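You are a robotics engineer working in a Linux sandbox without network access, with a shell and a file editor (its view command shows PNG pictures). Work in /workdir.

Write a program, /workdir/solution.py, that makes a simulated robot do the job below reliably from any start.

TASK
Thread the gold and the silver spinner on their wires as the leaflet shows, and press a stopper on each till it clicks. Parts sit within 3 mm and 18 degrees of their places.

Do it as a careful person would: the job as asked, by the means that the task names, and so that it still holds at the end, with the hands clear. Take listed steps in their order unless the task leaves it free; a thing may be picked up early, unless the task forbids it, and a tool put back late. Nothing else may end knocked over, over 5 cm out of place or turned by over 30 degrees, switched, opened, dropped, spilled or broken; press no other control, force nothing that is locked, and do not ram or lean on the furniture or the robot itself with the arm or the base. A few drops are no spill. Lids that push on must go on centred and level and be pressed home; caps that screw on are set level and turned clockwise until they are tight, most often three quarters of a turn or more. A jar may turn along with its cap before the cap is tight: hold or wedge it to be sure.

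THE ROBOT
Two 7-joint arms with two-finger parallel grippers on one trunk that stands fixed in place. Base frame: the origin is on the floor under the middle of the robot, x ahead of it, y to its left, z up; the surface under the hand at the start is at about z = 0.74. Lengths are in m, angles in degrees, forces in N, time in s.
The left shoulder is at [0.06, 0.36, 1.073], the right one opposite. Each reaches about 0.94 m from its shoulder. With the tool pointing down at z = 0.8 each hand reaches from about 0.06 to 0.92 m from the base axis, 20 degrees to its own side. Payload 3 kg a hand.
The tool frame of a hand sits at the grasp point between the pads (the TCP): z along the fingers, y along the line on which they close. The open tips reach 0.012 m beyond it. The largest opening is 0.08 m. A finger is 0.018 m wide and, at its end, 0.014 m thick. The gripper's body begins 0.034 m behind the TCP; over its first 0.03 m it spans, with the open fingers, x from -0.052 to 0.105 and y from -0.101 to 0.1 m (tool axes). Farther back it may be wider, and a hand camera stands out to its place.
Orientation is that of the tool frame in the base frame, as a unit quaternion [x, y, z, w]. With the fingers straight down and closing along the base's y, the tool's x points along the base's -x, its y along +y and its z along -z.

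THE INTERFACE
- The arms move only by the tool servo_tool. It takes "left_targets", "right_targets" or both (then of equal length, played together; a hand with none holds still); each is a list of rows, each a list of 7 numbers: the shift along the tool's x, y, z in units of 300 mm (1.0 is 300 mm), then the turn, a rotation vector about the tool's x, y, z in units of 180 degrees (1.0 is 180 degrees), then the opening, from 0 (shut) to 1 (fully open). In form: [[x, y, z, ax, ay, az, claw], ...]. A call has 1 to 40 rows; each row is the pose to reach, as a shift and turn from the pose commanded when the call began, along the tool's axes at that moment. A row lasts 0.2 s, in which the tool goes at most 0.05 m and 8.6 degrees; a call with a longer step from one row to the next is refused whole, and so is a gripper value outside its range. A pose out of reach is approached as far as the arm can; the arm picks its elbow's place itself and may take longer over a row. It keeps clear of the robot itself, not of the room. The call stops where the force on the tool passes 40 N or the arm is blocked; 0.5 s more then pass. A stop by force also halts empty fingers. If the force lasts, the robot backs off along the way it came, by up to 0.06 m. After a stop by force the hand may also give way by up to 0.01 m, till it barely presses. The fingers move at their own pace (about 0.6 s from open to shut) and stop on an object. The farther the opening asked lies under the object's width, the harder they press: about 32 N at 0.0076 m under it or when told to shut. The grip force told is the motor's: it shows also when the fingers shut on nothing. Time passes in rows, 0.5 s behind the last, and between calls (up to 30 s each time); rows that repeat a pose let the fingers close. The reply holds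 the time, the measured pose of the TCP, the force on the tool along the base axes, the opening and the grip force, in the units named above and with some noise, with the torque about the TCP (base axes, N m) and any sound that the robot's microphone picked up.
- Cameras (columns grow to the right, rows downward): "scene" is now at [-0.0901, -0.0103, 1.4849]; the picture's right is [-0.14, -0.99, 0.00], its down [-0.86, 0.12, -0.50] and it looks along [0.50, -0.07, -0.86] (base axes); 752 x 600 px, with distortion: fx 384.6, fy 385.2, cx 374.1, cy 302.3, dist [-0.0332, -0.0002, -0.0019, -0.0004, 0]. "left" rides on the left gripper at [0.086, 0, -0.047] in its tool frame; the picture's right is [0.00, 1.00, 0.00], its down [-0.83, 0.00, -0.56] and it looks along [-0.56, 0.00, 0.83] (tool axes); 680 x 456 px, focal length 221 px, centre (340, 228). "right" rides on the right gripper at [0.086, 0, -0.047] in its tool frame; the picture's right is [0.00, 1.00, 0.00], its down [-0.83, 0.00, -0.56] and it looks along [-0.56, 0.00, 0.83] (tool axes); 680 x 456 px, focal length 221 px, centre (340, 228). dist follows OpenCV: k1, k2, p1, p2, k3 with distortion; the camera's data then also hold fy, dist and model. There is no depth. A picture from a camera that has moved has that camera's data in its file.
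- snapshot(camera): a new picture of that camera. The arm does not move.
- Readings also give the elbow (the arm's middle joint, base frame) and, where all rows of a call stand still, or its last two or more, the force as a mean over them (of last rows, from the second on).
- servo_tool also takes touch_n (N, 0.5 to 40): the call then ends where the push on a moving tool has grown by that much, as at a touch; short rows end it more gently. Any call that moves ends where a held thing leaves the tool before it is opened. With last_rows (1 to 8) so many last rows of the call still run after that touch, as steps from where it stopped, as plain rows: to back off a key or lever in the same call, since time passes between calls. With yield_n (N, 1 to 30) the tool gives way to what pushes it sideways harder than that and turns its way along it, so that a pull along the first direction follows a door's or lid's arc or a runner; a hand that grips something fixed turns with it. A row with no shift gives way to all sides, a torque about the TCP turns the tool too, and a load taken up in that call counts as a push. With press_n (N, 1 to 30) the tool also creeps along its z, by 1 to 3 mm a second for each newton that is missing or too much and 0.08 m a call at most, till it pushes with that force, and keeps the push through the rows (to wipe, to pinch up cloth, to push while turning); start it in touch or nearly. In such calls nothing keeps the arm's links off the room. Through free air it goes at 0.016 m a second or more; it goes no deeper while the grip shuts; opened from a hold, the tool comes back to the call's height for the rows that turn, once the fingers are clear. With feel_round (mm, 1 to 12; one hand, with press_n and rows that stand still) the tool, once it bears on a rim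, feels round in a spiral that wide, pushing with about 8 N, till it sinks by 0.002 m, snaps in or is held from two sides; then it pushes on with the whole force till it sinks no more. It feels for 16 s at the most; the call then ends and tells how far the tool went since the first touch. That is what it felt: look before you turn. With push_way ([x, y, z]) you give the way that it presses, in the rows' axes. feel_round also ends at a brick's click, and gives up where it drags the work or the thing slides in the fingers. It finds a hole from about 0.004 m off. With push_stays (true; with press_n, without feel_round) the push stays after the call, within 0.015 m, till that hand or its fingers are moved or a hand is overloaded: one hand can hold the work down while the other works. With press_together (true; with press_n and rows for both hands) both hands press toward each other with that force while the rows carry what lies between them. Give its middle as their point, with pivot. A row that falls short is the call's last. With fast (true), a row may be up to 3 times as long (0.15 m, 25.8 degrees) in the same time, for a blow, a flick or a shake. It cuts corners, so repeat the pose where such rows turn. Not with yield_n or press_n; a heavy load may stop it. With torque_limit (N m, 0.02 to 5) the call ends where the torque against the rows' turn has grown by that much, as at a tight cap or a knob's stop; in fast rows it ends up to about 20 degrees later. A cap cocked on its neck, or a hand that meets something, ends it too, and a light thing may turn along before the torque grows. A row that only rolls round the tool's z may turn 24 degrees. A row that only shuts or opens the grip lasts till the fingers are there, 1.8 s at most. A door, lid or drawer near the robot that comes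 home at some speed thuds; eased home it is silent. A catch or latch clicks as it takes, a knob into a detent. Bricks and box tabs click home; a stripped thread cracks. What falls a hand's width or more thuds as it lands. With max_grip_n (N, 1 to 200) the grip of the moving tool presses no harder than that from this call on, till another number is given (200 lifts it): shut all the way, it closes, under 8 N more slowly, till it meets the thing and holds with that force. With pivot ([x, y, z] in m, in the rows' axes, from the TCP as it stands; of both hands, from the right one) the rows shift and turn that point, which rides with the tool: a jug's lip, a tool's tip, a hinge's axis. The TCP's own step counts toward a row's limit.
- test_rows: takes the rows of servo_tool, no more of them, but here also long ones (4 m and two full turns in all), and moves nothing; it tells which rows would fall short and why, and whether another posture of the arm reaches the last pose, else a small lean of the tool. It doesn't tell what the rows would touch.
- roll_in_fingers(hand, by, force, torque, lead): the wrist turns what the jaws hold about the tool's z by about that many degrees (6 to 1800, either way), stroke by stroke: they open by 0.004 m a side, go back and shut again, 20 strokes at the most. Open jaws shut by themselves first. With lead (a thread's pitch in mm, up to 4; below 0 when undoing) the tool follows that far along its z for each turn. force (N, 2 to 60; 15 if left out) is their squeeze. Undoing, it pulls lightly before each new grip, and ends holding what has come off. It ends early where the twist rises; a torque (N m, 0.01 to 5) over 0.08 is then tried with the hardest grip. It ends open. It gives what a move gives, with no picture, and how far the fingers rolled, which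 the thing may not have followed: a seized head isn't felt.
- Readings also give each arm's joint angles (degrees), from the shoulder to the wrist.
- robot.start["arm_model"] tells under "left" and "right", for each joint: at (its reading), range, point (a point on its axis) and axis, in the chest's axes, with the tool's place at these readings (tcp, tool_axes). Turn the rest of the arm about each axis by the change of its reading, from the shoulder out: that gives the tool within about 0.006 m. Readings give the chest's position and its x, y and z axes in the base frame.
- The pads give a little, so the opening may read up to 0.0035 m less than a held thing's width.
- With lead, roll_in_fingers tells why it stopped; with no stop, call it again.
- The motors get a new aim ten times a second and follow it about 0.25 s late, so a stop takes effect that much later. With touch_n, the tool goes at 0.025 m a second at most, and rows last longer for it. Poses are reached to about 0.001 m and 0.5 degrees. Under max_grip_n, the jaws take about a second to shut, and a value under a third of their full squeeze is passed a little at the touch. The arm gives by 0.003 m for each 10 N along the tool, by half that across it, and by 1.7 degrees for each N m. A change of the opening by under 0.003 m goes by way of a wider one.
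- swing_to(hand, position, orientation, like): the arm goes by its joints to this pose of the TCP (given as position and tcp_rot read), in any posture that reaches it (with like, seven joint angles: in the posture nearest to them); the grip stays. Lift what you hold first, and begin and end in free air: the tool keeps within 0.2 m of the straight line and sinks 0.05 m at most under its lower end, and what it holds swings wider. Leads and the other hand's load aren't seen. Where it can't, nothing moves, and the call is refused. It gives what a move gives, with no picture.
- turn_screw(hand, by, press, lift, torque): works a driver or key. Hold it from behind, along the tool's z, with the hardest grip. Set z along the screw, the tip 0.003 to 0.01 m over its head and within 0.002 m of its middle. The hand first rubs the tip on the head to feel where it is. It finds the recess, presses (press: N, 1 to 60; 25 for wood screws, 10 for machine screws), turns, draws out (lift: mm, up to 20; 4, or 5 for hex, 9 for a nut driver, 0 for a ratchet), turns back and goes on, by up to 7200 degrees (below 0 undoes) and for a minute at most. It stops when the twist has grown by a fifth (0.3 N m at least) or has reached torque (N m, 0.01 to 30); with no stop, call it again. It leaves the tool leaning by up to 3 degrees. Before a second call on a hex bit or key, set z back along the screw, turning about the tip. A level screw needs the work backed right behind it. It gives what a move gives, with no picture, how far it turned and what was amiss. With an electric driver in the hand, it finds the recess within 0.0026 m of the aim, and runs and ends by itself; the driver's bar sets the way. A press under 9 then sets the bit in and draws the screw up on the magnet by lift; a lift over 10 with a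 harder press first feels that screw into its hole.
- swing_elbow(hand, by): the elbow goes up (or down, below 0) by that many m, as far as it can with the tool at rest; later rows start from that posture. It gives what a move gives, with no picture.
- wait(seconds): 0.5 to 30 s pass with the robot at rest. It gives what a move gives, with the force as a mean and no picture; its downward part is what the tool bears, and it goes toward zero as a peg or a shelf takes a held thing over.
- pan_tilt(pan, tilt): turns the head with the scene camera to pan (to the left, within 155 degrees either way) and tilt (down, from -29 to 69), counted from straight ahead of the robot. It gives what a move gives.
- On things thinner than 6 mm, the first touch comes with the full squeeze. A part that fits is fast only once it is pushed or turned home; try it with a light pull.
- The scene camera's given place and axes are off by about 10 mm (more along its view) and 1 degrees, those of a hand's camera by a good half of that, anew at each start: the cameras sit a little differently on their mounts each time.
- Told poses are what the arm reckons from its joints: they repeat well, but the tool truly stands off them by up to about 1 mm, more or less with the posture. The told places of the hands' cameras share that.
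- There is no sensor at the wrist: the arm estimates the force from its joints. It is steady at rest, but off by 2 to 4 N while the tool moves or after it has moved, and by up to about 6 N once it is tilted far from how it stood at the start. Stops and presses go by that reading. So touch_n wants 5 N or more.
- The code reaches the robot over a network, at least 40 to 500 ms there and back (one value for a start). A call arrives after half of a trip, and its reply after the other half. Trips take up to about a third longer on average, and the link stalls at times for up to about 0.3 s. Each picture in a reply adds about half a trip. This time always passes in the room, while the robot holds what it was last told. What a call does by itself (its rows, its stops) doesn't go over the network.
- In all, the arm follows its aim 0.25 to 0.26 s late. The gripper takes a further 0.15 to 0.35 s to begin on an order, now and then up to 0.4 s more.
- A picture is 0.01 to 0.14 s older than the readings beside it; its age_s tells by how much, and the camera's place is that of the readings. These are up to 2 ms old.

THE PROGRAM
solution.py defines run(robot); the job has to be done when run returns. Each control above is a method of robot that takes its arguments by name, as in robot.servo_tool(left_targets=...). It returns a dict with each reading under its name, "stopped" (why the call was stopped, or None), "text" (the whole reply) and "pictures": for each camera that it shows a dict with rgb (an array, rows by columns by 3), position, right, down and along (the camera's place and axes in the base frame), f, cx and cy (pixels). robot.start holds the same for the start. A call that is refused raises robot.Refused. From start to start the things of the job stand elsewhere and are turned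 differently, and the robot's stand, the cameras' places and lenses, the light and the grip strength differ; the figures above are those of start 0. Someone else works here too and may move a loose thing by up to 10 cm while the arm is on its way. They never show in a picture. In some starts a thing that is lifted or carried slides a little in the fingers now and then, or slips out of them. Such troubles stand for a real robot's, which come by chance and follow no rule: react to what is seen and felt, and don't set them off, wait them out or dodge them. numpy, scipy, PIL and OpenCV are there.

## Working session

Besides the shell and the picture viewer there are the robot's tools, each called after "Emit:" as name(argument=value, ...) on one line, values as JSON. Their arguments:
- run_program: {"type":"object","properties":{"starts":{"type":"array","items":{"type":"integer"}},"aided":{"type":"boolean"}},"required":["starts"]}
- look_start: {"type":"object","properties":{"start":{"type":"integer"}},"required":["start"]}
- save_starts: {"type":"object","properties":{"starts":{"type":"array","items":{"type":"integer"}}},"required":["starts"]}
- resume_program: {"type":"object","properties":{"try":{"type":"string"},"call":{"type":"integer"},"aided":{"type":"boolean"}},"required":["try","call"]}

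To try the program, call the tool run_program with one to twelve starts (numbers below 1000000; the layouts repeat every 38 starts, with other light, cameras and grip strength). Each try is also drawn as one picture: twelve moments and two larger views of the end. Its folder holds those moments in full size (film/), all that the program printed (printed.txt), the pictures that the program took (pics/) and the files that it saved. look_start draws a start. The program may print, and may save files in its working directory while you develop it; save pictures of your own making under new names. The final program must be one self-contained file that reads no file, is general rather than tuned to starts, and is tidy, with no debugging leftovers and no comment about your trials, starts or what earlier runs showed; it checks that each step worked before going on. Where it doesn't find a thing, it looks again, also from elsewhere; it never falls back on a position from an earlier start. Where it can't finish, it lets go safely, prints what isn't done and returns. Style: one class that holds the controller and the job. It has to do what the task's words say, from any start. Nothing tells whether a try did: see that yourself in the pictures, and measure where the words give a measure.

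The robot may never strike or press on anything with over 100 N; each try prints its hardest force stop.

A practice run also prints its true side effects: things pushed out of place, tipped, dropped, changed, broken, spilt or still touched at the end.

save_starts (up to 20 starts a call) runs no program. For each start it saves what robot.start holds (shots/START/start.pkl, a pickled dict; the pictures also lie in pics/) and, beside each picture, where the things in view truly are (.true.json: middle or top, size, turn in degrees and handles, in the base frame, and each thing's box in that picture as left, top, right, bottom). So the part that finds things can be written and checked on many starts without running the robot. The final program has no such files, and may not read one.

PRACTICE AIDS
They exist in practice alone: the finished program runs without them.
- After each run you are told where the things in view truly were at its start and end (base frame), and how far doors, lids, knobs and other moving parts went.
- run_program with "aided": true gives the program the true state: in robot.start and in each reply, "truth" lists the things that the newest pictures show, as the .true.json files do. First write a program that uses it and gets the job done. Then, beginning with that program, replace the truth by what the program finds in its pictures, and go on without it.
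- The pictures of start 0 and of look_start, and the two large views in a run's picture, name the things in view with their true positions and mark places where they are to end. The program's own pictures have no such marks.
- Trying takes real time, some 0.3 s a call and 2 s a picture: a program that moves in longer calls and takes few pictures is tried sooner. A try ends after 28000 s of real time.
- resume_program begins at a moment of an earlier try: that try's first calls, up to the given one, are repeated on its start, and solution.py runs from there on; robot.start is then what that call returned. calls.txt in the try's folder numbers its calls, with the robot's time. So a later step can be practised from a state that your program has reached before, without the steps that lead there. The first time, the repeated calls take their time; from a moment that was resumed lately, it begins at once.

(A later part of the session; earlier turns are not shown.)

```bash
cd /workdir && cat src/55_find.py src/60_plan.py
```

```text
# ---------------------------------------------------------------- finding the parts
# A sighting holds a part's sort and pose, and a rating of how well the views bear it out.

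def cloud_of(sighting):
    return apply(sighting.pose, np.vstack([sighting.sort.core, sighting.sort.leaf]))


def middle_of(sighting):
    return apply(sighting.pose, sighting.sort.middle)


def find_spots(views, bench):
    """Places where most views agree that something small lies, the most striking first."""
    xs, ys = spaced(-0.39, 0.39, 2 * MM), spaced(-0.59, 0.59, 2 * MM)
    points = apply(bench.table, grid(xs, ys, [0])).reshape(len(xs), len(ys), 3)
    points[..., 2] = TABLE + (bench.ground[cells(points)] + 7.0) * MM
    layers = []
    for view in views:
        colours = colours_at(view, points)
        colours[np.linalg.norm(points - place_of(view.camera), axis=-1) > 0.55] = np.nan
        nearest = ndimage.distance_transform_edt(np.isnan(colours[..., 0]), return_distances=False, return_indices=True)
        usual = cv2.medianBlur(np.uint8(np.nan_to_num(colours[tuple(nearest)])), 25)
        layers.append(np.linalg.norm(tint(colours) - tint(usual), axis=-1))
    count = np.isfinite(layers).sum(0)
    agreed = np.take_along_axis(np.sort(layers, axis=0), count[None] * 2 // 5, axis=0)[0]
    contrast = cv2.GaussianBlur(np.nan_to_num(agreed) * (count > 1), (0, 0), 1.7)
    strokes = [cv2.line(np.zeros((33, 33), np.uint8), 16 - end, 16 + end, 1)
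               for end in np.rint(16 * spun(np.arange(0, 180, 7.5))[:, :2, 0]).astype(int)]
    contrast -= np.max([cv2.morphologyEx(contrast, cv2.MORPH_OPEN, stroke) for stroke in strokes], axis=0)
    along, behind, _ = np.moveaxis(apply(inverse(bench.leaflet), points), -1, 0)
    in_reach = np.min([length(points - shoulder(hand)) for hand in SIDE], axis=0) < 1.0
    possible = in_reach & ((behind < -4 * MM) | (np.abs(along) > 216 * MM))
    peaks = (contrast == cv2.dilate(contrast, np.ones((7, 7)))) & (contrast > 0.05) & possible
    return points[peaks][np.argsort(-contrast[peaks])[:60]]


def nearest_windows(views, centre, radius, count):
    """Windows on a place from the closest views that show it."""
    showing = [view for view in views if pixel_index(view, project(view, centre)[0])[2]]
    showing.sort(key=lambda view: np.linalg.norm(place_of(view.camera) - centre))
    return windows(showing[:count], centre, radius)


def tints_at(points, centre, radius, views):
    """The tints of points, with their lightness counted from that of a circle round them."""
    return np.nanmedian([tint(colours_at(view, points)) - np.nanmedian(tint(colours_at(view, centre + circle(radius, 16)))[:, 0]) * X
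                         for view in views], axis=0)


def off_colour(sort, tints, on_bench=True):
    """The squared distance of tints from a sort's, in units of their usual spread; lightness tells on the bench alone."""
    spread = [0.15 if on_bench else np.inf, 0.1, 0.14] + 0.15 * np.abs(sort.colour)
    return np.nan_to_num(np.sum(((tints - sort.colour) / spread) ** 2, axis=-1), nan=50)


def bore_evidence(sort, frames, views):
    """How dark the bore shows where a batch of poses puts it; below zero if it ought to show and doesn't."""
    total = np.zeros(len(frames))
    for view, end in itertools.product(views, sort.mouths):
        hole, lip = (tint(colours_at(view, apply(frames, circle(radius * MM, 8) + end * (sort.half - depth * MM) * Z)))[..., 0]
                     for radius, depth in ((0.8, 0.7), (3.3, 0.2)))
        facing = end * np.sum(frames[:, :3, 2] * unit(place_of(view.camera) - place_of(frames)), axis=1)
        total += np.clip(2.5 * facing - 0.6, 0, 1) * np.nan_to_num(np.tanh(np.percentile(lip, 35, axis=1) - hole.mean(1)) - 0.15)
    return total


def bore_turned(sort, frame, views, within=90):
    """A bead's pose, leant by up to so many degrees to where its bore shows best, and the evidence for that."""
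    leans = grid(*[spaced(-within, within, within / 15)] * 2, [0])
    frames = frame @ pose(turn=rotation(leans[length(leans) <= within] * DEG))
    evidence = bore_evidence(sort, frames, views)
    return frames[evidence.argmax()], evidence.max()


def rest_poses(sort, tilt, places, ground, step=15):
    """Poses in which a part lies at a tilt with its middle over these places."""
    turns = spun(np.arange(0, 360, step if tilt % 180 else 360)) @ rotation(tilt * DEG * Y)
    frames = (pose(places[:, None], turns) @ pose(-sort.middle)).reshape(-1, 4, 4)
    lifts = TABLE + ground[cells(apply(frames, sort.middle))] * MM - apply(frames, sort.outside)[..., 2].min(1)
    return shifted(frames, np.outer(lifts, Z))


def on_peg(frame, bench):
    return length((peg_tops(bench) - place_of(frame))[:, :2]).min() < 5 * MM


def rated(sort, frame, views, on_bench=True):
    colour = np.nanmedian(tints_at(apply(frame, sort.inside), apply(frame, sort.middle), sort.extent + 8 * MM, views), axis=0)
    rating = score(sort.shape, frame[None], views)[0] - 0.02 * off_colour(sort, colour, on_bench)
    return Record(sort=sort, pose=frame, rating=rating)


def sight(sort, spot, views, bench, spread):
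    """The best sighting of a resting part within spread of a spot."""
    pixel = min(project(view, spot)[1] / view.f for view in views)
    step = sort.extent / 6 + MM
    places = spot + grid(*[spaced(-spread, spread, step)] * 2, [0])
    options = []
    for tilt in sort.tilts:
        slack = [4 * MM, 4 * MM, *((3 * MM, 0.3, 0.3) if len(sort.leaf) else (0.6 * MM, 0, 0)), 0.2]
        frame, outline_score = fit(sort.shape, rest_poses(sort, tilt, places, bench.ground), views, slack,
                                   reach=max(0.6 * step / pixel, 1.5), keep=40)
        outside = apply(frame, sort.outside)
        doubt = 0.02 * (max(headroom(bench.ground, outside), TABLE - outside[:, 2].min(), 3 * MM) / MM - 3)
        bore = bore_evidence(sort, frame[None], views)[0] / len(views)
        options.append((outline_score - doubt + bore / 2 + 0.04 * (tilt == sort.tilts[0]), frame, doubt))
    _, frame, doubt = max(options, key=lambda option: option[0])
    if sort.family == "bead" and not on_peg(frame, bench):
        rolled, _ = bore_turned(sort, frame, views)
        frame = rolled if angle_between(rolled[:3, 2], Z) > 18 * DEG else frame
    sighting = rated(sort, frame, views)
    return altered(sighting, rating=sighting.rating - doubt)


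def sight_on_wire(step, wire, jig, views):
    """The best sighting of a step's part on its wire, from a little under its seat to well over it."""
    sort = STEPS[step][wire]
    heights, spins = grid(seat_height(step) + spaced(-3, 15, 1.5) * MM, np.arange(0, 360, 5 if len(sort.leaf) else 360)).T
    near = windows(views, place_of(on_wire(jig, wire, heights.mean())), 2 * sort.extent + 20 * MM)
    slack = [0.3 * MM, 0.3 * MM, 2 * MM, 0.02, 0.02, 0.1]
    droop = pose(turn=rotation(DROOP * (step == BLADE_STEP) * Y))
    frame, _ = fit(sort.shape, on_wire(jig, wire, heights, spins) @ droop, near, slack, reach=2)
    return rated(sort, frame, near, on_bench=False)


def sight_in_hand(held, view):
    """Fits a sighting in the tool frame to a view: the part may have slid across the line of sight, or turned."""
    sort, ray = held.sort, unit((place_of(held.pose) - place_of(inverse(view.tool) @ view.camera)) * [1, 0, 1])
    axes = pose(place_of(held.pose), np.column_stack([ray, Y, np.cross(ray, Y)]))
    own = inverse(axes) @ held.pose
    near = windows([altered(view, camera=inverse(view.tool @ axes) @ view.camera)], apply(own, sort.middle),
                   sort.extent + 15 * MM)
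    pitches = [0] if sort.family == "bead" else spaced(-20, 20, 10)
    slide, pitch = grid(spaced(-7, 7, 1) * MM, pitches).T
    guesses = pose(np.outer(slide, Z), rotation(np.outer(pitch, Y) * DEG)) @ own
    frame, _ = fit(sort.detail, guesses, near, [0, 0.3 * MM, MM, 0.01, 0.08 * (len(pitches) > 1), 0.01], reach=2)
    return altered(rated(sort, frame, near, on_bench=False), pose=axes @ frame)


def overlap(one, other):
    """Whether two sightings claim the same room."""
    first, second = (apply(sighting.pose, sighting.sort.inside) for sighting in (one, other))
    return np.linalg.norm(first[:, None, :2] - second[:, :2], axis=-1).min() < 2 * MM or (
        np.linalg.norm((place_of(one.pose) - place_of(other.pose))[:2]) < 7 * MM)


def find_parts(sorts, views, bench, refuted, known=()):
    """The known sightings and more, for as many of the sorts as show; refuted sightings count against their like."""
    def merit(sighting):
        return sighting.rating - 0.1 * sum(old.sort is sighting.sort and overlap(old, sighting) for old in refuted)

    def choose(least):
        wanted, found = list(sorts), list(known)
        for sighting in sorted(candidates, key=lambda sighting: -merit(sighting) - 8 * sighting.sort.extent):
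            places = [k for k, sort in enumerate(wanted) if sort is sighting.sort]
            if places and merit(sighting) > least and not any(overlap(sighting, other) for other in found):
                del wanted[places[0]]
                found.append(sighting)
        return found, {sort.name: sort for sort in wanted}.values()

    sheet = apply(bench.leaflet, grid([-212, 212], [0], [30, 322]) @ np.array([X, Y, LEAFLET_UP]) * MM)
    views = [altered(view, hidden=view.hidden | covered(view, sheet)) for view in views]
    candidates = []
    for spot in find_spots(views, bench):
        sure, open_sorts = choose(0.5)
        if open_sorts and all(length((cloud_of(sighting) - spot)[:, :2]).min() > 3 * MM for sighting in sure):
            near = nearest_windows(views, spot, 45 * MM, 4)
            tints = tints_at(spot + grid(*[spaced(-6, 6, 3)] * 2, [0, 6]) * MM, spot, 25 * MM, near)
            candidates += [sight(sort, spot, near, bench, 4 * MM + 0.65 * sort.extent)
                           for sort in open_sorts if off_colour(sort, tints).min() < 6]
    return choose(0.22)[0]


# ---------------------------------------------------------------- planning grips
# A grip is the tool's pose in a part's frame. Costs have no unit: about 1 is a slight drawback.

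UNFIT = 25.0
GAPS = {7 * MM: 0.0, 3 * MM: 1.5}
FINGER = np.vstack([grid([-9, 9], [0, 20], [12]) * MM, sparse(block((-9, 0, -34), (9, 20, 12), 2.6))])
UPPER_HAND = sparse(np.vstack([
    block((-22, -102, -125), (22, 102, -34), 10), block((-52, -18, -85), (-28, 18, -45), 10),
    block((70, -13, -87), (110, 13, -43), 10), block((25, -13, -95), (70, 13, -65), 10),
    block((-25, -100, -170), (25, 0, -130), 13), drum(47, -300, -100, 13)]))
FOREARM = sparse(np.vstack([block((-52, -125, -160), (52, 55, 0), 21), drum(52, -125, 55, 21)[:, [0, 2, 1]]]))


def fingers(inner, outer):
    """Points on the room that the fingers take up between two openings."""
    x, y, z = FINGER.T
    y = inner / 2 + y / (20 * MM) * ((outer - inner) / 2 + np.interp(z, [-34 * MM, 12 * MM], [28 * MM, 14 * MM]))
    return np.column_stack([x, y, z, x, -y, z]).reshape(-1, 3)


def wrist_of(hand, tools):
    """Frames in the wrist, with y along its hinge and z along the forearm, for the posture with the elbow up."""
    along = tools[..., :3, 2]
    flange = place_of(tools) - 0.207 * along - shoulder(hand)
    wrist = 0.9 * flange
    for _ in range(3):
        reach, level = np.clip(length(wrist), 0.15, 0.719)[..., None], unit(np.cross(wrist, Z))
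        dip = 12 * DEG + np.arccos((reach ** 2 + 0.393 ** 2 - 0.327 ** 2) / (2 * 0.393 * reach))
        forearm = np.cos(dip) * unit(wrist) + np.sin(dip) * np.cross(unit(wrist), level)
        straight = np.interp(dot(along, forearm), [0.6, 0.85], [0, 0.5])[..., None]
        offset = unit(np.cross(np.cross(along, forearm) + straight * level, along))
        wrist = flange - 0.088 * offset
    hinge = np.cross(along, offset)
    return pose(shoulder(hand) + wrist, np.stack([np.cross(hinge, forearm), hinge, forearm], -1))


def excess(value, easy, hard):
    """A cost that is 0 up to an easy value and 4 at a hard one."""
    return 4 * np.maximum((value - easy) / (hard - easy), 0) ** 2


def strain(hand, tools):
    """The cost of the postures that tool poses take."""
    wrists = wrist_of(hand, tools)
    out, hinge = place_of(wrists) - shoulder(hand), wrists[..., :3, 1]
    roll = np.arctan2(dot(hinge, tools[..., :3, 0]), dot(hinge, tools[..., :3, 1])) / DEG
    twist = np.abs((roll - 45 * SIDE[hand]) % 360 - 180)
    return (excess(length(out), 0.5, 1.1) + excess(length(out), 0.695, 0.717) + excess(length(out), 0.35, 0.27)
            + excess(twist, 45, 400) + excess(twist, 125, 152)
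            + excess(angle_between(hinge, np.cross(out, Z)), 70 * DEG, 125 * DEG)
            + excess(angle_between(wrists[..., :3, 2], tools[..., :3, 2]), 35 * DEG, -25 * DEG)
            + excess(-SIDE[hand] * np.arctan2(out[..., 1], out[..., 0]), 40 * DEG, 65 * DEG))


def crowding(hand, tools, jaws, reliefs, count=None):
    """The cost of how near the hand comes to things, or a lower bound on it from so many points of each piece."""
    tips, upper = apply(tools, jaws[:count]), apply(tools, UPPER_HAND[:count])
    return (excess(headroom(reliefs[1], tips), 1.6 * MM, 0.4 * MM)
            + np.minimum(excess(headroom(reliefs[3], tips), 0.5 * MM, -MM), 3)
            + excess(headroom(reliefs[6], upper), 5 * MM, 2 * MM)
            + np.minimum(excess(headroom(reliefs[14], upper), 10 * MM, 0), 2)
            + excess(headroom(reliefs[14], apply(wrist_of(hand, tools), FOREARM[:count])), 20 * MM, 5 * MM))


def best_stance(hand, tools, costs, width, reliefs, limit=UNFIT):
    """The cheapest of some tool poses with the jaws about a part of that width, or None if all pass the limit."""
    best = None
    for gap, gap_cost in GAPS.items():
        jaws, some = fingers(width - MM, width + 2 * gap), np.flatnonzero(costs + gap_cost < limit)
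        if not len(some):
            break
        bounds = costs[some] + gap_cost + crowding(hand, tools[some], jaws, reliefs, 60)
        for bound, index in sorted(zip(bounds, some)):
            if bound >= limit:
                break
            cost = costs[index] + gap_cost + crowding(hand, tools[index], jaws, reliefs)
            if cost < limit:
                limit, best = cost, Record(cost=cost, index=index, tool=tools[index], opening=width + 2 * gap)
    return best


def bumps(hand, tools, opening, relief):
    """How many points of the hand, its load and the forearm come too near to the relief at these tool poses."""
    body = np.vstack([UPPER_HAND, block((-30, -15 - opening / 2 / MM, 0), (30, 15 + opening / 2 / MM, 40), 15)])
    return sum(np.count_nonzero(clearances(relief, points) < 15 * MM)
               for points in (apply(tools, body), apply(wrist_of(hand, tools), FOREARM)))


def plan_route(hand, start, goal, opening, relief):
    """Waypoints from one tool pose to another: straight up, across as high as need be, and straight down."""
    routes = []
    for detour, level in itertools.product(([], [own_side(hand, *HOME)]), spaced(min(start[2, 3], goal[2, 3]), 1.1, 0.025)):
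        first, last = (shifted(end, max(level - end[2, 3], 0) * Z) for end in (start, goal))
        stops = [first, *(pose(place_of(via), turn_of(end)) for via in detour for end in (first, last)), last]
        across = np.vstack([way(hand, one, other, 0.015) for one, other in itertools.pairwise(stops)])
        routes.append((bumps(hand, across, opening, relief), stops + [goal]))
        if routes[-1][0] == 0:
            break
    return min(routes, key=lambda route: route[0])[1]


def hold(poses, width, waist=0.0, leaf=np.empty((0, 3))):
    """A way to hold a part: the poses that it can be taken to have, and its width between the pads."""
    spins = [0] if len(poses) > 1 else np.add.outer([0, 180], spaced(-40, 40, 10)).ravel()
    return Record(poses=poses, spins=spins, width=width, waist=waist, leaf=leaf)


def spun_round(frame):
    """A frame turned about its z in even steps, beginning with its y level."""
    return frame @ pose(turn=spun(np.arctan2(frame[2, 1], frame[2, 0]) / DEG + np.arange(0, 360, 15)))


def true_hold(sighting):
    """The hold across the bore, which threading needs."""
    sort = sighting.sort
    frames = sighting.pose[None] if sort.family == "blade" else spun_round(sighting.pose)
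    if sort.family == "bead":
        frames = np.vstack([frames, frames @ pose(turn=FINGERS_DOWN)])
    return hold(frames, 2 * sort.radius, sort.waist, sort.leaf)


def rough_holds(sighting):
    """Holds that are only good for laying a part elsewhere; their poses are upright, whatever the part's is."""
    sort, frame = sighting.sort, true_hold(sighting).poses[0]
    level = spun(np.arctan2(-frame[0, 1], frame[1, 1]) / DEG)
    middle = pose(apply(frame, sort.waist * Z), level)
    if sort.family in ("bead", "stopper"):
        return [hold(spun_round(middle), 2 * sort.extent)]
    holds = [hold(middle[None], 2 * sort.radius + 2 * MM, leaf=apply(inverse(middle) @ frame, sort.leaf))]
    return holds + [hold(pose([apply(frame, LEAF_WAIST)], level), LEAF_WIDTH)] * (sort.family == "blade")


def pinches(leaf, grip):
    x, y, z = apply(inverse(grip), leaf).T
    return np.any((np.abs(x) < 9.5 * MM) & (z < 12.5 * MM) & (np.abs(y) > 3.5 * MM))


def lean_of(tools):
    return angle_between(tools[..., :3, 2], -Z) / DEG


def plan_carry(holds, reliefs, goal, aversion, limit=5):
    """The best hand and grip to bring a part from among the reliefs to one of a goal's poses, or None.

    A goal has poses, their costs and its own reliefs; aversion(hand, tools) gives further costs.
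    """
    offsets = grid(spaced(-6, 6, 1.5), [0], spaced(3, 9, 1))
    offset_costs = (offsets[:, 0] / 4) ** 2 + ((offsets[:, 2] - 4) / 3.5) ** 2
    best = None
    for held, hand in itertools.product(holds, sorted(SIDE, key=lambda hand: -SIDE[hand] * holds[0].poses[0, 1, 3])):
        spin, pitch = grid(held.spins, spaced(-100, 100, 10)).T
        grips = pose(held.waist * Z, attitude(spin, pitch))
        grip_costs = np.add.outer(6 * np.sin(spin * DEG) ** 2, offset_costs)
        picks, places = held.poses @ grips[:, None], goal.poses @ grips[:, None]
        pick_costs = (strain(hand, picks) + aversion(hand, picks) + excess(lean_of(picks), 42, 55)
                      + excess(np.abs(picks[..., 2, 1]), 0, 0.4))
        place_costs = strain(hand, places) + aversion(hand, places) + excess(lean_of(places), 0, 110) + goal.costs
        bounds = grip_costs[..., None] + (pick_costs + place_costs.min(1)[:, None])[:, None]
        options = np.argwhere(bounds < limit)
        tools = picks[options[:, 0], options[:, 2]] @ pose(-offsets[options[:, 1]] * MM)
        jaws = fingers(held.width - MM, held.width + 2 * min(GAPS))
        bounds = bounds[tuple(options.T)] + crowding(hand, tools, jaws, reliefs, 20)
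        for n in np.argsort(bounds):
            g, k, p = options[n]
            grip, spare = grips[g] @ pose(-offsets[k] * MM), limit - grip_costs[g, k]
            if bounds[n] >= 0.9 * limit:
                break
            if pinches(held.leaf, grip):
                continue
            pick = best_stance(hand, tools[[n]], pick_costs[g, [p]], held.width, reliefs, spare - place_costs[g].min())
            place = pick and best_stance(hand, goal.poses @ grip, place_costs[g], held.width, goal.reliefs,
                                         spare - pick.cost)
            if place:
                limit = grip_costs[g, k] + pick.cost + place.cost
                best = Record(hand=hand, grip=grip, width=held.width, pick=pick, place=place, cost=limit)
    return best if best or limit == UNFIT else plan_carry(holds, reliefs, goal, aversion, UNFIT)


def wire_goal(jig, wire, step, reliefs):
    """Where a part may be let go on its wire. A blade had best point outward at once."""
    sort, seat = STEPS[step][wire], seat_height(step)
    lowest = max(seat + 1.5 * MM, WIRE_TIP - 26 * MM)
    heights = [seat] if sort.family == "stopper" else np.arange(lowest, WIRE_TIP - sort.half, 4 * MM)[:4]
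    height, spin = grid(heights, np.arange(-165, 181, 15)).T
    costs = (height - height[0]) / (12 * MM) + (sort.family == "blade") * (spin != 0) * (5 + np.abs(spin) / 60)
    return Record(poses=on_wire(jig, wire, height, spin), costs=costs, reliefs=reliefs, heights=height, spins=spin)


def table_goal(bench, reliefs, near, height, tilt):
    """Poses at that height and tilt over a free patch of the table, in easy reach and not far from a place."""
    room = cv2.distanceTransform(np.uint8(reliefs[1] == 0), cv2.DIST_L2, 5) * MM
    spots = grid(spaced(max(0.42, bench.table[0, 3] - 0.3), 0.68, 0.01), spaced(-0.35, 0.25, 0.01), [TABLE + height])
    spot = spots[np.argmax(np.minimum(room[cells(spots)], 0.08) - 0.05 * length(spots - near))]
    return Record(poses=pose(spot, spun(np.arange(0, 360, 15)) @ rotation(tilt * DEG * Y)), costs=0, reliefs=reliefs)
```

```bash
cd /workdir && cat dev/trace.py dev/lib.py dev/sub.py dev/plan0.py dev/why.py dev/show0.py dev/part1.py dev/hand0.py dev/wire0.py; ls runs dev/cases
```

```text
# ---- development tracing (not part of the final program)
import sys,pickle,time,functools,traceback,warnings
warnings.simplefilter('ignore',RuntimeWarning)
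np.set_printoptions(precision=1,suppress=True,linewidth=200)
cv2.setNumThreads(1)
_LIMIT=1100; _J=None; _shots=[]; _n=[0]; _truth={}
def _log(*a): print('%4d %5.0f'%(_n[0],_J.reading['time_s'] if _J else 0),*a,flush=True)
def _p(P): return '%s t%.0f y%.0f'%(place_of(P)*1e3,angle_between(P[:3,2],Z)/DEG,np.arctan2(P[1,0],P[0,0])/DEG)
def _true(sort,near):
    c=[t for t in _truth.get('now',[]) if t['name'].replace('spinner ','').replace('wire ','grey ')==sort.name]
    return min(c,key=lambda t:length(near-t['centre'])) if c else None
def _err(s,T=np.eye(4)):
    m=apply(T,middle_of(s)); t=_true(s.sort,m)
    return ' TRUE err %s t%d y%d'%((m-t['centre'])@turn_of(T)*1e3,t['tilt'],t['yaw']) if t else ''
def _wrap(name,say,cls=None):
    f=getattr(cls,name) if cls else globals()[name]
    @functools.wraps(f)
    def g(*a,**k):
        t0=time.process_time(); r=f(*a,**k); m=say(r,*a,**k)
        if m: _log(name,m,'(%.0fs)'%(time.process_time()-t0) if time.process_time()-t0>3 else '')
        return r
    setattr(cls,name,g) if cls else globals().__setitem__(name,g)
def _pitch(T): return round(np.arctan2(T[2,0],-T[2,2])/DEG)
def _dump(tag,**k): pickle.dump((tag,_n[0],k),open('log.pkl','ab'))
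def _ss(s): return (s.sort.name,s.pose)
def _state(J): return dict(mounts=J.mounts,gains=J.gains,hand=J.hand,opening=J.opening,surveys=J.surveys,bench=J.bench and {k:v for k,v in vars(J.bench).items() if k!='ground'},loose=[_ss(s) for s in J.loose],stacks=[[_ss(s) for s in st] for st in J.stacks],held=J.held and _ss(J.held))
_wrap('plan_carry',lambda p,*a:'NONE' if not p else '%s c%.1f(%.1f,%.1f) p%d>%d w%d o%s'%(p.hand[0],p.cost,p.pick.cost,p.place.cost,_pitch(p.pick.tool),_pitch(p.place.tool),p.width*1e3,place_of(inverse(p.grip))[::2]*1e3))
_wrap('observe',lambda s,J,p,v,V:'%.2f/%.2f b%.2f %s%s'%(s.rating,rated(s.sort,s.pose,V[-1:]).rating,bore_evidence(s.sort,s.pose[None],V)[0],_p(s.pose),_err(s)),SpinnerJob)
_wrap('sight_on_wire',lambda s,step,w,*a:'%s %.2f dz%.1f %s%s'%(s.sort.name,s.rating,(s.pose[2,3]-TABLE-seat_height(step))*1e3,_p(s.pose),_err(s)))
_wrap('sight_in_hand',lambda s,h,*a:'%.2f moved %s turned %s%s'%(s.rating,(place_of(s.pose)-place_of(h.pose))*1e3,rotation_vector(turn_of(s.pose)@turn_of(h.pose).T)/DEG,_err(s,_J.tool())))
_wrap('find_parts',lambda F,W,*a:'%d of %d '%(len(F),len(W))+' '.join('%s:%.2f'%(f.sort.name[:4],f.rating) for f in F if f.rating<.45))
_wrap('place_jig',lambda r,J,jig:_p(jig),SpinnerJob)
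_wrap('fit_jig',lambda r,J,v:'%s %.2f %s'%(r,score(J.jig_form(),J.bench.jig[None],v)[0],_p(J.bench.jig)),SpinnerJob)
_wrap('can_reach',lambda r,*a:not r and 'NO',SpinnerJob)
_wrap('set_jaws',lambda r,J,o:not o and 'width %.1f F%s'%(J.read('gripper_width')*1e3,J.read('wrist_force')),SpinnerJob)
class _Robot:
    def __init__(s,r): s.r=r; s.start=r.start; s.Refused=r.Refused; s.track=[]
    def __getattr__(s,name):
        def f(**k):
            r=getattr(s.r,name)(**k); _n[0]+=1
            if name=='snapshot':
                _truth['now']=r.get('truth',[]); p=r['pictures'][k['camera']]; fr=sys._getframe(1); fr=fr.f_back if fr.f_code.co_name=='look' else fr
                _dump('shot',by=fr.f_code.co_name,picture={**p,'rgb':cv2.imencode('.png',p['rgb'])[1]},tool=_J.tool(),width=_J.read('gripper_width'),truth=_truth['now'],**_state(_J))
            elif name=='servo_tool':
                s.track.append((r[_J.hand+'_position'][2]*1e3,r[_J.hand+'_wrist_force']))
                if r['stopped'] or r.get('heard'): _log('  !',r['stopped'],r.get('heard'),np.array(r[_J.hand+'_position'])*1e3,r[_J.hand+'_wrist_force'])
            elif name=='test_rows' and 'short' in r['text']: _log('  ',r['text'][:150])
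            return r
        return f
_creep=SpinnerJob.creep
def _c(J,*a,**k):
    J.robot.track=[]; r=_creep(J,*a,**k); T=J.robot.track; _log('creep',r,' '.join('%.1f:%.0f/%.0f'%(z,f[2]-T[0][1][2],length(np.subtract(f,T[0][1])[:2])) for z,f in T)); return r
SpinnerJob.creep=_c
_add=SpinnerJob.add_part
def _a(J,wire):
    if _n[0]>_LIMIT: raise LookupError('dev limit')
    _log('=====',STEPS[len(J.stacks[wire])][wire].name); _dump('state',time=J.reading['time_s'],at=J.reading['left_position']+J.reading['right_position'],**_state(J)); return _add(J,wire)
SpinnerJob.add_part=_a
def _restore(J,k):
    K={s.name:s for st in STEPS for s in st}; S=lambda a:Record(sort=K[a[0]],pose=a[1],rating=.5)
    J.mounts,J.gains,J.hand,J.opening,J.surveys=k['mounts'],k['gains'],k['hand'],k['opening'],k['surveys']
    J.bench=Record(**k['bench']); J.place_jig(J.bench.jig); J.loose=[S(a) for a in k['loose']]; J.stacks=tuple([S(a) for a in st] for st in k['stacks']); J.held=k['held'] and S(k['held'])
def _records(path):
    with open(path,'rb') as f:
        while f.peek(1): yield pickle.load(f)
def _main(J): J.run()
def run(robot):
    global _J
    if 'arm_model' not in robot.start or robot.start.get('time_s',9)>1: robot.start={**robot.wait(seconds=.5),'pictures':pickle.load(open('/workdir/shots/0/start.pkl','rb'))['pictures']}
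    out=sys.stdout; sys.stdout=open('out.txt','w'); _J=J=SpinnerJob(_Robot(robot))
    try:
        if robot.start['time_s']>1:
            import glob
            at=robot.start['left_position']+robot.start['right_position']
            C=[(length(np.subtract(k['at'],at)),n,k) for d in open('/workdir/dev/resume.txt').read().split() for t,n,k in _records(f'/workdir/runs/{d}/log.pkl') if t=='state']
            d,_n[0],k=min(C,key=lambda c:c[0]); _log('resumed',d); _restore(J,k)
        _main(J)
    except Exception: print(traceback.format_exc()); print('CRASH',traceback.format_exc()[-300:],file=out)
    finally: _log('END cpu %.0f'%time.process_time(),[len(s) for s in J.stacks]); _dump('state',time=J.reading['time_s'],at=J.reading['left_position']+J.reading['right_position'],**_state(J)); sys.stdout=out
import sys,glob,pickle,time,os
sys.path.insert(0,'/workdir/dev')
from mont import *
from truth import truth
for f in sorted(glob.glob('/workdir/src/[0-8]*.py')): exec(compile(open(f).read(),f,'exec'))
np.set_printoptions(precision=2,suppress=True,linewidth=200)
def draw(view,items,centre=None,r=40,s=5,gam=.65,ry=None):
    ry=ry or r
    if centre is None: centre=place_of(items[0][1])
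    c=np.rint(np.clip(project(view,centre)[0],-500,1500))
    im=np.ascontiguousarray(crop(view.rgb,c[0],c[1],r,s,ry,gam=gam))
    for (form,P),col in zip(items,[(0,255,0),(0,200,255),(255,255,0)]*9):
        m=match(form,P[None],view,.8); px=project(view,m.points[0])[0]
        for q,sh,su in zip(px,m.shown[0],m.support[0]):
            if sh: cv2.circle(im,tuple(np.rint(((q-c+[r,ry]+.5)*s-.5)*16).astype(int).tolist()),20,col if su>.3 else (255,0,0),-1,cv2.LINE_AA,4)
    return im
def label(im,t):
    im=np.ascontiguousarray(im)
    for k,l in enumerate(str(t).split('\n')): cv2.putText(im,l,(3,13+14*k),0,.42,(255,255,0),1,cv2.LINE_AA)
    return im
def mk(rgb,cam):
    h=np.ones((456,680),bool); h[3:-3,3:-3]=0
    return Record(rgb=rgb,camera=cam,f=220.8,centre=np.array([339.5,227.5]),hidden=h,edges=None)
def fit_dims(maker,q,groups,sd,slack=[.01]*3+[.3]*3,widths=(2,2,1.5,1.5,1,1,.8,.8,.7,.7)):
    """groups: list of [pose, views]"""
    q=np.array(q,float); q0=q.copy(); n=len(q); sd=np.broadcast_to(sd,n)
    for wd in widths:
        H=np.diag(1/sd**2); b=-(q-q0)/sd**2; keep=[]
        f=maker(q); fs=[maker(q+d*1e-3) for d in np.eye(n)]
        for g in groups:
            A=[]
            for v in g[1]:
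                m=match(f,g[0][None],v,wd); p=m.pull[0]; pts=m.points[0]
                Jq=np.array([((outline(k,g[0][None],place_of(v.camera))[0][0]-pts)*p*1e3).sum(1) for k in fs]).T
                A.append(np.c_[p,np.cross(pts-place_of(g[0]),p),Jq,m.miss[0]]*m.support[0][:,None]**.5)
            A=np.vstack(A); N=A.T@A; Pi=np.linalg.inv(N[:6,:6]+np.diag(1/np.maximum(g[2] if len(g)>2 else slack,1e-6)**2))
            S=N[6:,6:]-N[6:,:6]@Pi@N[:6,6:]; H+=S[:-1,:-1]; b+=S[:-1,-1]; keep.append((Pi,N))
        d=np.linalg.solve(H,b); q+=d
        for g,(Pi,N) in zip(groups,keep):
            s=Pi@(N[:6,-1]-N[:6,6:-1]@d); g[0]=pose(place_of(g[0])+s[:3],rotation(s[3:])@turn_of(g[0]))
    print('q',q,'sd',np.sqrt(np.diag(np.linalg.inv(H)))*.4)
    return q
def tilt(P): return angle_between(P[:3,2],Z)/DEG
def pic(rgb,cam): return dict(rgb=rgb,position=cam[:3,3],right=cam[:3,0],down=cam[:3,1],along=cam[:3,2],f=220.8,cx=340,cy=228)
def p6(M): return np.r_[place_of(M)*1e3,rotation_vector(turn_of(M))/DEG]
S12=[0,3,4,6,7,11,15,16,21,22,25,29]
NOM=pose([.086,0,-.047],rotation(np.array([-26.79,-26.79,87.06])*DEG))
def survey(s,C=None):
    L=pickle.load(open(f'/workdir/runs/009_start{s}/log.pkl','rb')); C=pickle.load(open('/workdir/dev/cal9b.pkl','rb')) if C is None else C
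    off={h:np.mean([place_of(l[4])-place_of(l[3]@inverse(NOM)) for l in L if l[0]==h],0) for h in SIDE}
    return [make_view(pic(l[2],l[3]),shifted(l[3]@inverse(NOM),off[l[0]]),C.get((s,l[0]),NOM),l[5]) for l in L]
def run8():
    x=np.array([-0.16,6.05,2.35,0.18,0.03,0.02]); C=pickle.load(open('/workdir/dev/cal9b.pkl','rb'))[0,'right']
    W={'a':.035,'b':.035,'done':.035,'body':.035}
    return [make_view(pic(l[1],l[2]),l[3],C,W.get(l[0],.0146 if i<17 else .0108)) for i,l in enumerate(pickle.load(open('/workdir/runs/008_start0/log.pkl','rb')))]
import warnings; warnings.simplefilter('ignore',RuntimeWarning)
KIND={k.name:k for st in STEPS for k in st}
def kind_of(t): return KIND[t['name'].replace('spinner ','').replace('wire ','grey ')]
def parts_truth(s): return [t for t in truth(s%38) if 'board' not in t['name'] and 'jig' not in t['name']]
def scene(s):
    V=survey(s); b=pickle.load(open('/workdir/dev/bench9.pkl','rb'))[s]
    for i,v in enumerate(V): v.rgb=np.clip(v.rgb*b.gain['right' if i<8 else 'left'],0,255).astype('u1')
    return V,b
def true_sighting(t,V,b,n=4):
    k=kind_of(t); c=np.array(t['centre']); near=nearest_windows(V,c,45*MM,n)
    return sight(k,c,near,b,3*MM+k.extent/4),near
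def stack_clouds(jig,counts): return [cloud_of(Record(sort=STEPS[k][w],pose=on_wire(jig,w,seat_height(k)))) for w in (0,1) for k in range(counts[w])]
def pitch_of(T): return np.arctan2(T[2,0],-T[2,2])/DEG
def describe(p): return 'NONE' if not p else '%s c%.1f(%.1f,%.1f) p%d>%d w%d o%s'%(p.hand[0],p.cost,p.pick.cost,p.place.cost,round(pitch_of(p.pick.tool)),round(pitch_of(p.place.tool)),p.width*1e3,np.rint(place_of(inverse(p.grip))[::2]*1e3))
def topview(b,L,f,r=60,tool=None,op=None,txt=''):
    R=obstacles(b,[cloud_of(g) for g in L if g is not f])[1]; im=cv2.applyColorMap(np.uint8(np.minimum(np.sqrt(R.astype(float))*25,255)),cv2.COLORMAP_BONE)[...,::-1].copy()
    im[cells(cloud_of(f))]=(255,200,0); im[cells(apply(f.pose,f.sort.core))]=(255,0,0)
    if tool is not None: p=fingers(op,op); im[cells(apply(tool,p[p[:,2]>0]))]=(0,255,0)
    c=cells(place_of(f.pose)); return label(cv2.resize(im[c[0]-r:c[0]+r,c[1]-r:c[1]+r][::-1,::-1],(240,240),interpolation=0),txt)
def case(s):
    b=pickle.load(open('dev/bench9.pkl','rb'))[s]; b.ground=ground_of(b); return b,[Record(sort=KIND[n],pose=P) for n,P in pickle.load(open('dev/loose9.pkl','rb'))[s]]
def records(d):
    with open(glob.glob(f'/workdir/runs/{d}/log.pkl')[0],'rb') as f:
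        while f.peek(1): yield pickle.load(f)
def as_sighting(a): return a and Record(sort=KIND[a[0]],pose=a[1],rating=.5)
def shots(d,by=None):
    for t,n,k in records(d):
        if t!='shot' or by and k['by'] not in by.split(): continue
        r=Record(**k,n=n,run=d); p={**r.picture}; p['rgb']=np.uint8(np.minimum(cv2.imdecode(p['rgb'],1)*r.gains[r.hand],255)); r.view=make_view(p,r.tool,r.mounts[r.hand],r.width)
        r.held=as_sighting(r.held); r.loose=[as_sighting(a) for a in r.loose]; r.stacks=[[as_sighting(a) for a in s] for s in r.stacks]; r.bench=r.bench and Record(**r.bench); yield r
def true_of(r,sort,near):
    c=[t for t in r.truth if t['name'].replace('spinner ','').replace('wire ','grey ')==sort.name]
    return min(c,key=lambda t:length(near-t['centre'])) if c else None
def run_scene(d):
    R=[]
    for r in shots(d,'survey'):
        R.append(r)
        if len(R)==16: break
    k=next(k for t,n,k in records(d) if k['bench']); b=Record(**k['bench']); b.ground=ground_of(b); V=[]; T={}
    for r in R:
        p={**r.picture}; p['rgb']=np.uint8(np.minimum(cv2.imdecode(p['rgb'],1)*k['gains'][r.hand],255)); V.append(make_view(p,r.tool,k['mounts'][r.hand],r.width))
        for t in r.truth:
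            if t['name'].split()[-1] in ('bead','body','blade','stopper'): T[t['name'],'stopper' in t['name'] and tuple(np.round(t['centre'],2))]=t
    return V,b,list(T.values())
def case(s):
    b,L=pickle.load(open(f'/workdir/dev/cases/{s}.pkl','rb')); b=Record(**b); b.ground=ground_of(b); return b,[as_sighting(a) for a in L]
def save_case(s,b,F): pickle.dump(({k:v for k,v in vars(b).items() if k!='ground'},[(f.sort.name,f.pose) for f in F]),open(f'/workdir/dev/cases/{s}.pkl','wb'))
def views_of(s):
    return scene(s)[0] if s in S12 else run_scene(os.path.basename(glob.glob(f'/workdir/runs/01[578]_start{s}')[0]))[0]
def sub(f,a,b):
    import glob
    f=glob.glob(f'/workdir/src/{f}*')[0] if f[0].isdigit() else f
    s=open(f).read(); assert s.count(a)==1,(f,a,s.count(a)); open(f,'w').write(s.replace(a,b))

def cut(f,a,b,new):
    import glob
    f=glob.glob(f'/workdir/src/{f}*')[0] if f[0].isdigit() else f
    s=open(f).read(); assert s.count(a)==1,(f,a,s.count(a)); i=s.index(a); j=s.index(b,i+1) if b else len(s); open(f,'w').write(s[:i]+new+s[j:])
exec(open('/workdir/dev/lib.py').read())
for s in sorted(int(f[:-4]) for f in os.listdir('dev/cases'))[int(sys.argv[1])::2] if len(sys.argv[1])==1 else eval(sys.argv[1]):
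    b,L=case(s); counts=[0,0]; o=[]; t00=time.time()
    for step in range(7):
        for w in (0,1):
            t0=time.time(); f=[f for f in L if f.sort is STEPS[step][w]]; counts[w]+=1
            if not f: continue
            f=f[0]; L=[g for g in L if g is not f]
            if len(sys.argv)>2 and step!=4: continue
            C=[cloud_of(g) for g in L]+stack_clouds(b.jig,[counts[0]-(w==0),counts[1]-(w==1)]); R=obstacles(b,C)
            G=wire_goal(b.jig,w,step,obstacles(b,C,[1-w])); p=plan_carry([true_hold(f)],R,G,lambda h,t:0)
            if not p or p.cost>12 or p.pick.cost>6:
                o.append('%s t%d %s sp%d'%(f.sort.name,tilt(f.pose),describe(p),p and G.spins[p.place.index] or 0))
                if not p or p.pick.cost>6: o[-1]+=' ROUGH '+describe(plan_carry(rough_holds(f),R,table_goal(b,R,place_of(f.pose),.02,0),lambda h,t:0))
    if o: print(s,'\n   '.join(o),flush=True)
exec(open('/workdir/dev/lib.py').read())
def setting(a):
    s,n,*i=a.split(':'); b,L=case(int(s)); f=[f for f in L if f.sort.name.startswith(n)][int(i[0]) if i else 0]
    step,w=next((k,w) for k in range(7) for w in (1,0) if STEPS[k][w] is f.sort); done=[STEPS[k][v] for k in range(7) for v in (0,1) if (k,v)<(step,w)]
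    C=[cloud_of(g) for g in L if g is not f and not any(g.sort is d for d in done)]+stack_clouds(b.jig,[step+w,step]); return b,f,step,w,C
def why(hand,T,width,R):
    J=apply(T,fingers(width-MM,width+6*MM)); U=apply(T,UPPER_HAND); W=wrist_of(hand,T); F=apply(W,FOREARM); u=clearances(R[6],U); fo=clearances(R[14],F)
    return '%s lean%.0f p%.0f roll%.0f yaw%.0f out%.3f strain%.1f tip%.1f/%.1f upper%.0f/%.0f@%s fore%.0f@%s'%(hand[0],lean_of(T),pitch_of(T),np.arcsin(T[2,1])/DEG,lean_and_yaw(hand,T)[1]/DEG,length(place_of(W)-shoulder(hand)),strain(hand,T),headroom(R[1],J)*1e3,headroom(R[3],J)*1e3,u.min()*1e3,headroom(R[14],U)*1e3,np.rint(UPPER_HAND[u.argmin()]*1e3),fo.min()*1e3,np.rint(FOREARM[fo.argmin()]*1e3))
if __name__=='__main__':
  for a in sys.argv[1:]:
    b,f,step,w,C=setting(a); R=obstacles(b,C); print(a); out=[]
    for h in rough_holds(f):
      for hand in SIDE:
        spin,pitch,x=grid(h.spins,spaced(-60,60,5),[-6,0,6]).T
        T=(h.poses[:,None]@pose(h.waist*Z,attitude(spin,pitch))@pose(-(np.outer(x,X)+9*Z)*MM)).reshape(-1,4,4)
        c=strain(hand,T)+excess(np.abs(T[:,2,1]),0,.4); T=T[c<60]; c=c[c<60]; J=fingers(h.width-MM,h.width+6*MM)
        if not len(T): continue
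        k=np.argsort(c+crowding(hand,T,J,R,200))[:60]; T=T[k]; c=c[k]+crowding(hand,T,J,R); out+=[(c[i],hand,T[i],h.width) for i in np.argsort(c)[:1]]
    for c,hand,T,wd in sorted(out,key=lambda o:o[0])[:2]: print('   %.1f w%d'%(c,wd*1e3),why(hand,T,wd,R))
exec(open('/workdir/dev/lib.py').read())
ims=[]
for a in sys.argv[1:]:
    s,n,*i=a.split(':'); s=int(s); b,L=case(s); f=[f for f in L if f.sort.name.startswith(n)][int(i[0]) if i else 0]; V=views_of(s)
    v=min([v for v in V if pixel_index(v,project(v,middle_of(f))[0])[2]],key=lambda v:length(place_of(v.camera)-middle_of(f)))
    ims.append(topview(b,L,f,txt='%s t%d roll%d\nr%.2f leaf%d'%(a,tilt(f.pose),np.arcsin(f.pose[2,1])/DEG,min(length((place_of(f.pose)-shoulder(h))[:2]) for h in SIDE),apply(inverse(b.leaflet),place_of(f.pose))[1]*1e3)))
    ims.append(draw(v,[(f.sort.shape,f.pose)],centre=middle_of(f),r=40,s=3))
mont(ims,6)
exec(open('/workdir/dev/lib.py').read())
for d in sys.argv[1:]:
    d=os.path.basename(d); s=int(d.split('start')[1]); V,b,T=run_scene(d); t0=time.process_time(); F=find_parts([k for st in STEPS for k in st],V,b,[]); o=[]
    def true(f): return min([np.linalg.norm(middle_of(f)-t['centre']) for t in T if kind_of(t) is f.sort],default=0)<.007
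    for k in KIND.values():
        good=[f.rating for f in F if f.sort is k and true(f)]
        if len(good)<1+(k.family=='stopper'): o.append('MISS %s %s'%(k.name,['%.2f %s'%(f.rating,place_of(f.pose)) for f in F if f.sort is k and not true(f)]))
        elif min(good)<.35: o.append('%s %.2f'%(k.name,min(good)))
    for f in F:
        t=min(T,key=lambda t:np.linalg.norm(middle_of(f)-t['centre']))
        if abs(min(tilt(f.pose),180-tilt(f.pose))-min(t['tilt'],180-t['tilt']))>8: o.append('TILT %s %d/%d'%(f.sort.name,tilt(f.pose),t['tilt']))
    print(s,'%.0fs'%(time.process_time()-t0),'; '.join(o),flush=True)
    save_case(s%38,b,F)
exec(open('/workdir/dev/lib.py').read())
ims=[]
for d in sys.argv[2:]:
  for r in shots(d,'aim'):
    h=r.held
    if h.sort.family not in sys.argv[1]: continue
    ims.append(label(draw(r.view,[(h.sort.detail,r.tool@h.pose)],centre=apply(r.tool,middle_of(h)*.5+place_of(h.pose)*.5),r=60,s=2),'%s %d'%(h.sort.name,r.n)))
mont(ims[:24],6)
exec(open('/workdir/dev/lib.py').read())
ims=[]
for d in sys.argv[1:]:
  for r in shots(d,'look_at'):
    for w in (0,1):
        tip=place_of(on_wire(r.bench.jig,w,WIRE_TIP)); sort=STEPS[4][w]; t=true_of(r,sort,tip)
        if not t or length(place_of(r.tool)-tip)>.06 or t['centre'][2]<.82: continue
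        s=sight_on_wire(4,w,r.bench.jig,[r.view]); e=(np.arctan2(s.pose[1,0],s.pose[0,0])/DEG-t['yaw']+180)%360-180
        side=(np.arctan2(r.tool[1,0],r.tool[0,0])/DEG-t['yaw']+180)%360-180
        ims.append(label(draw(r.view,[(sort.shape,s.pose)],centre=np.array(t['centre']),r=50,s=2),'%d r%.2f e%d side%d'%(r.n,s.rating,e,side)))
mont(ims[:35],7)
dev/cases:
0.pkl
1.pkl
10.pkl
11.pkl
12.pkl
13.pkl
14.pkl
15.pkl
16.pkl
17.pkl
18.pkl
19.pkl
2.pkl
20.pkl
21.pkl
22.pkl
23.pkl
25.pkl
29.pkl
3.pkl
30.pkl
31.pkl
33.pkl
34.pkl
35.pkl
36.pkl
37.pkl
4.pkl
5.pkl
6.pkl
7.pkl
8.pkl
9.pkl

runs:
002_start1
004_start0
005_start5
006_start0
006_start29
006_start6
006_start8
007_start22
007_start34
008_start0
009_start0
009_start11
009_start15
009_start16
009_start21
009_start22
009_start25
009_start29
009_start3
009_start4
009_start6
009_start7
010_start0
011_start0
012_start0
012_start1
013_start0
014_start0
015_start0
015_start1
016_start1
017_start10
017_start12
017_start13
017_start14
017_start17
017_start18
017_start19
017_start2
017_start20
017_start5
017_start8
017_start9
018_start23
018_start30
018_start31
018_start33
018_start34
018_start35
018_start36
018_start37
```

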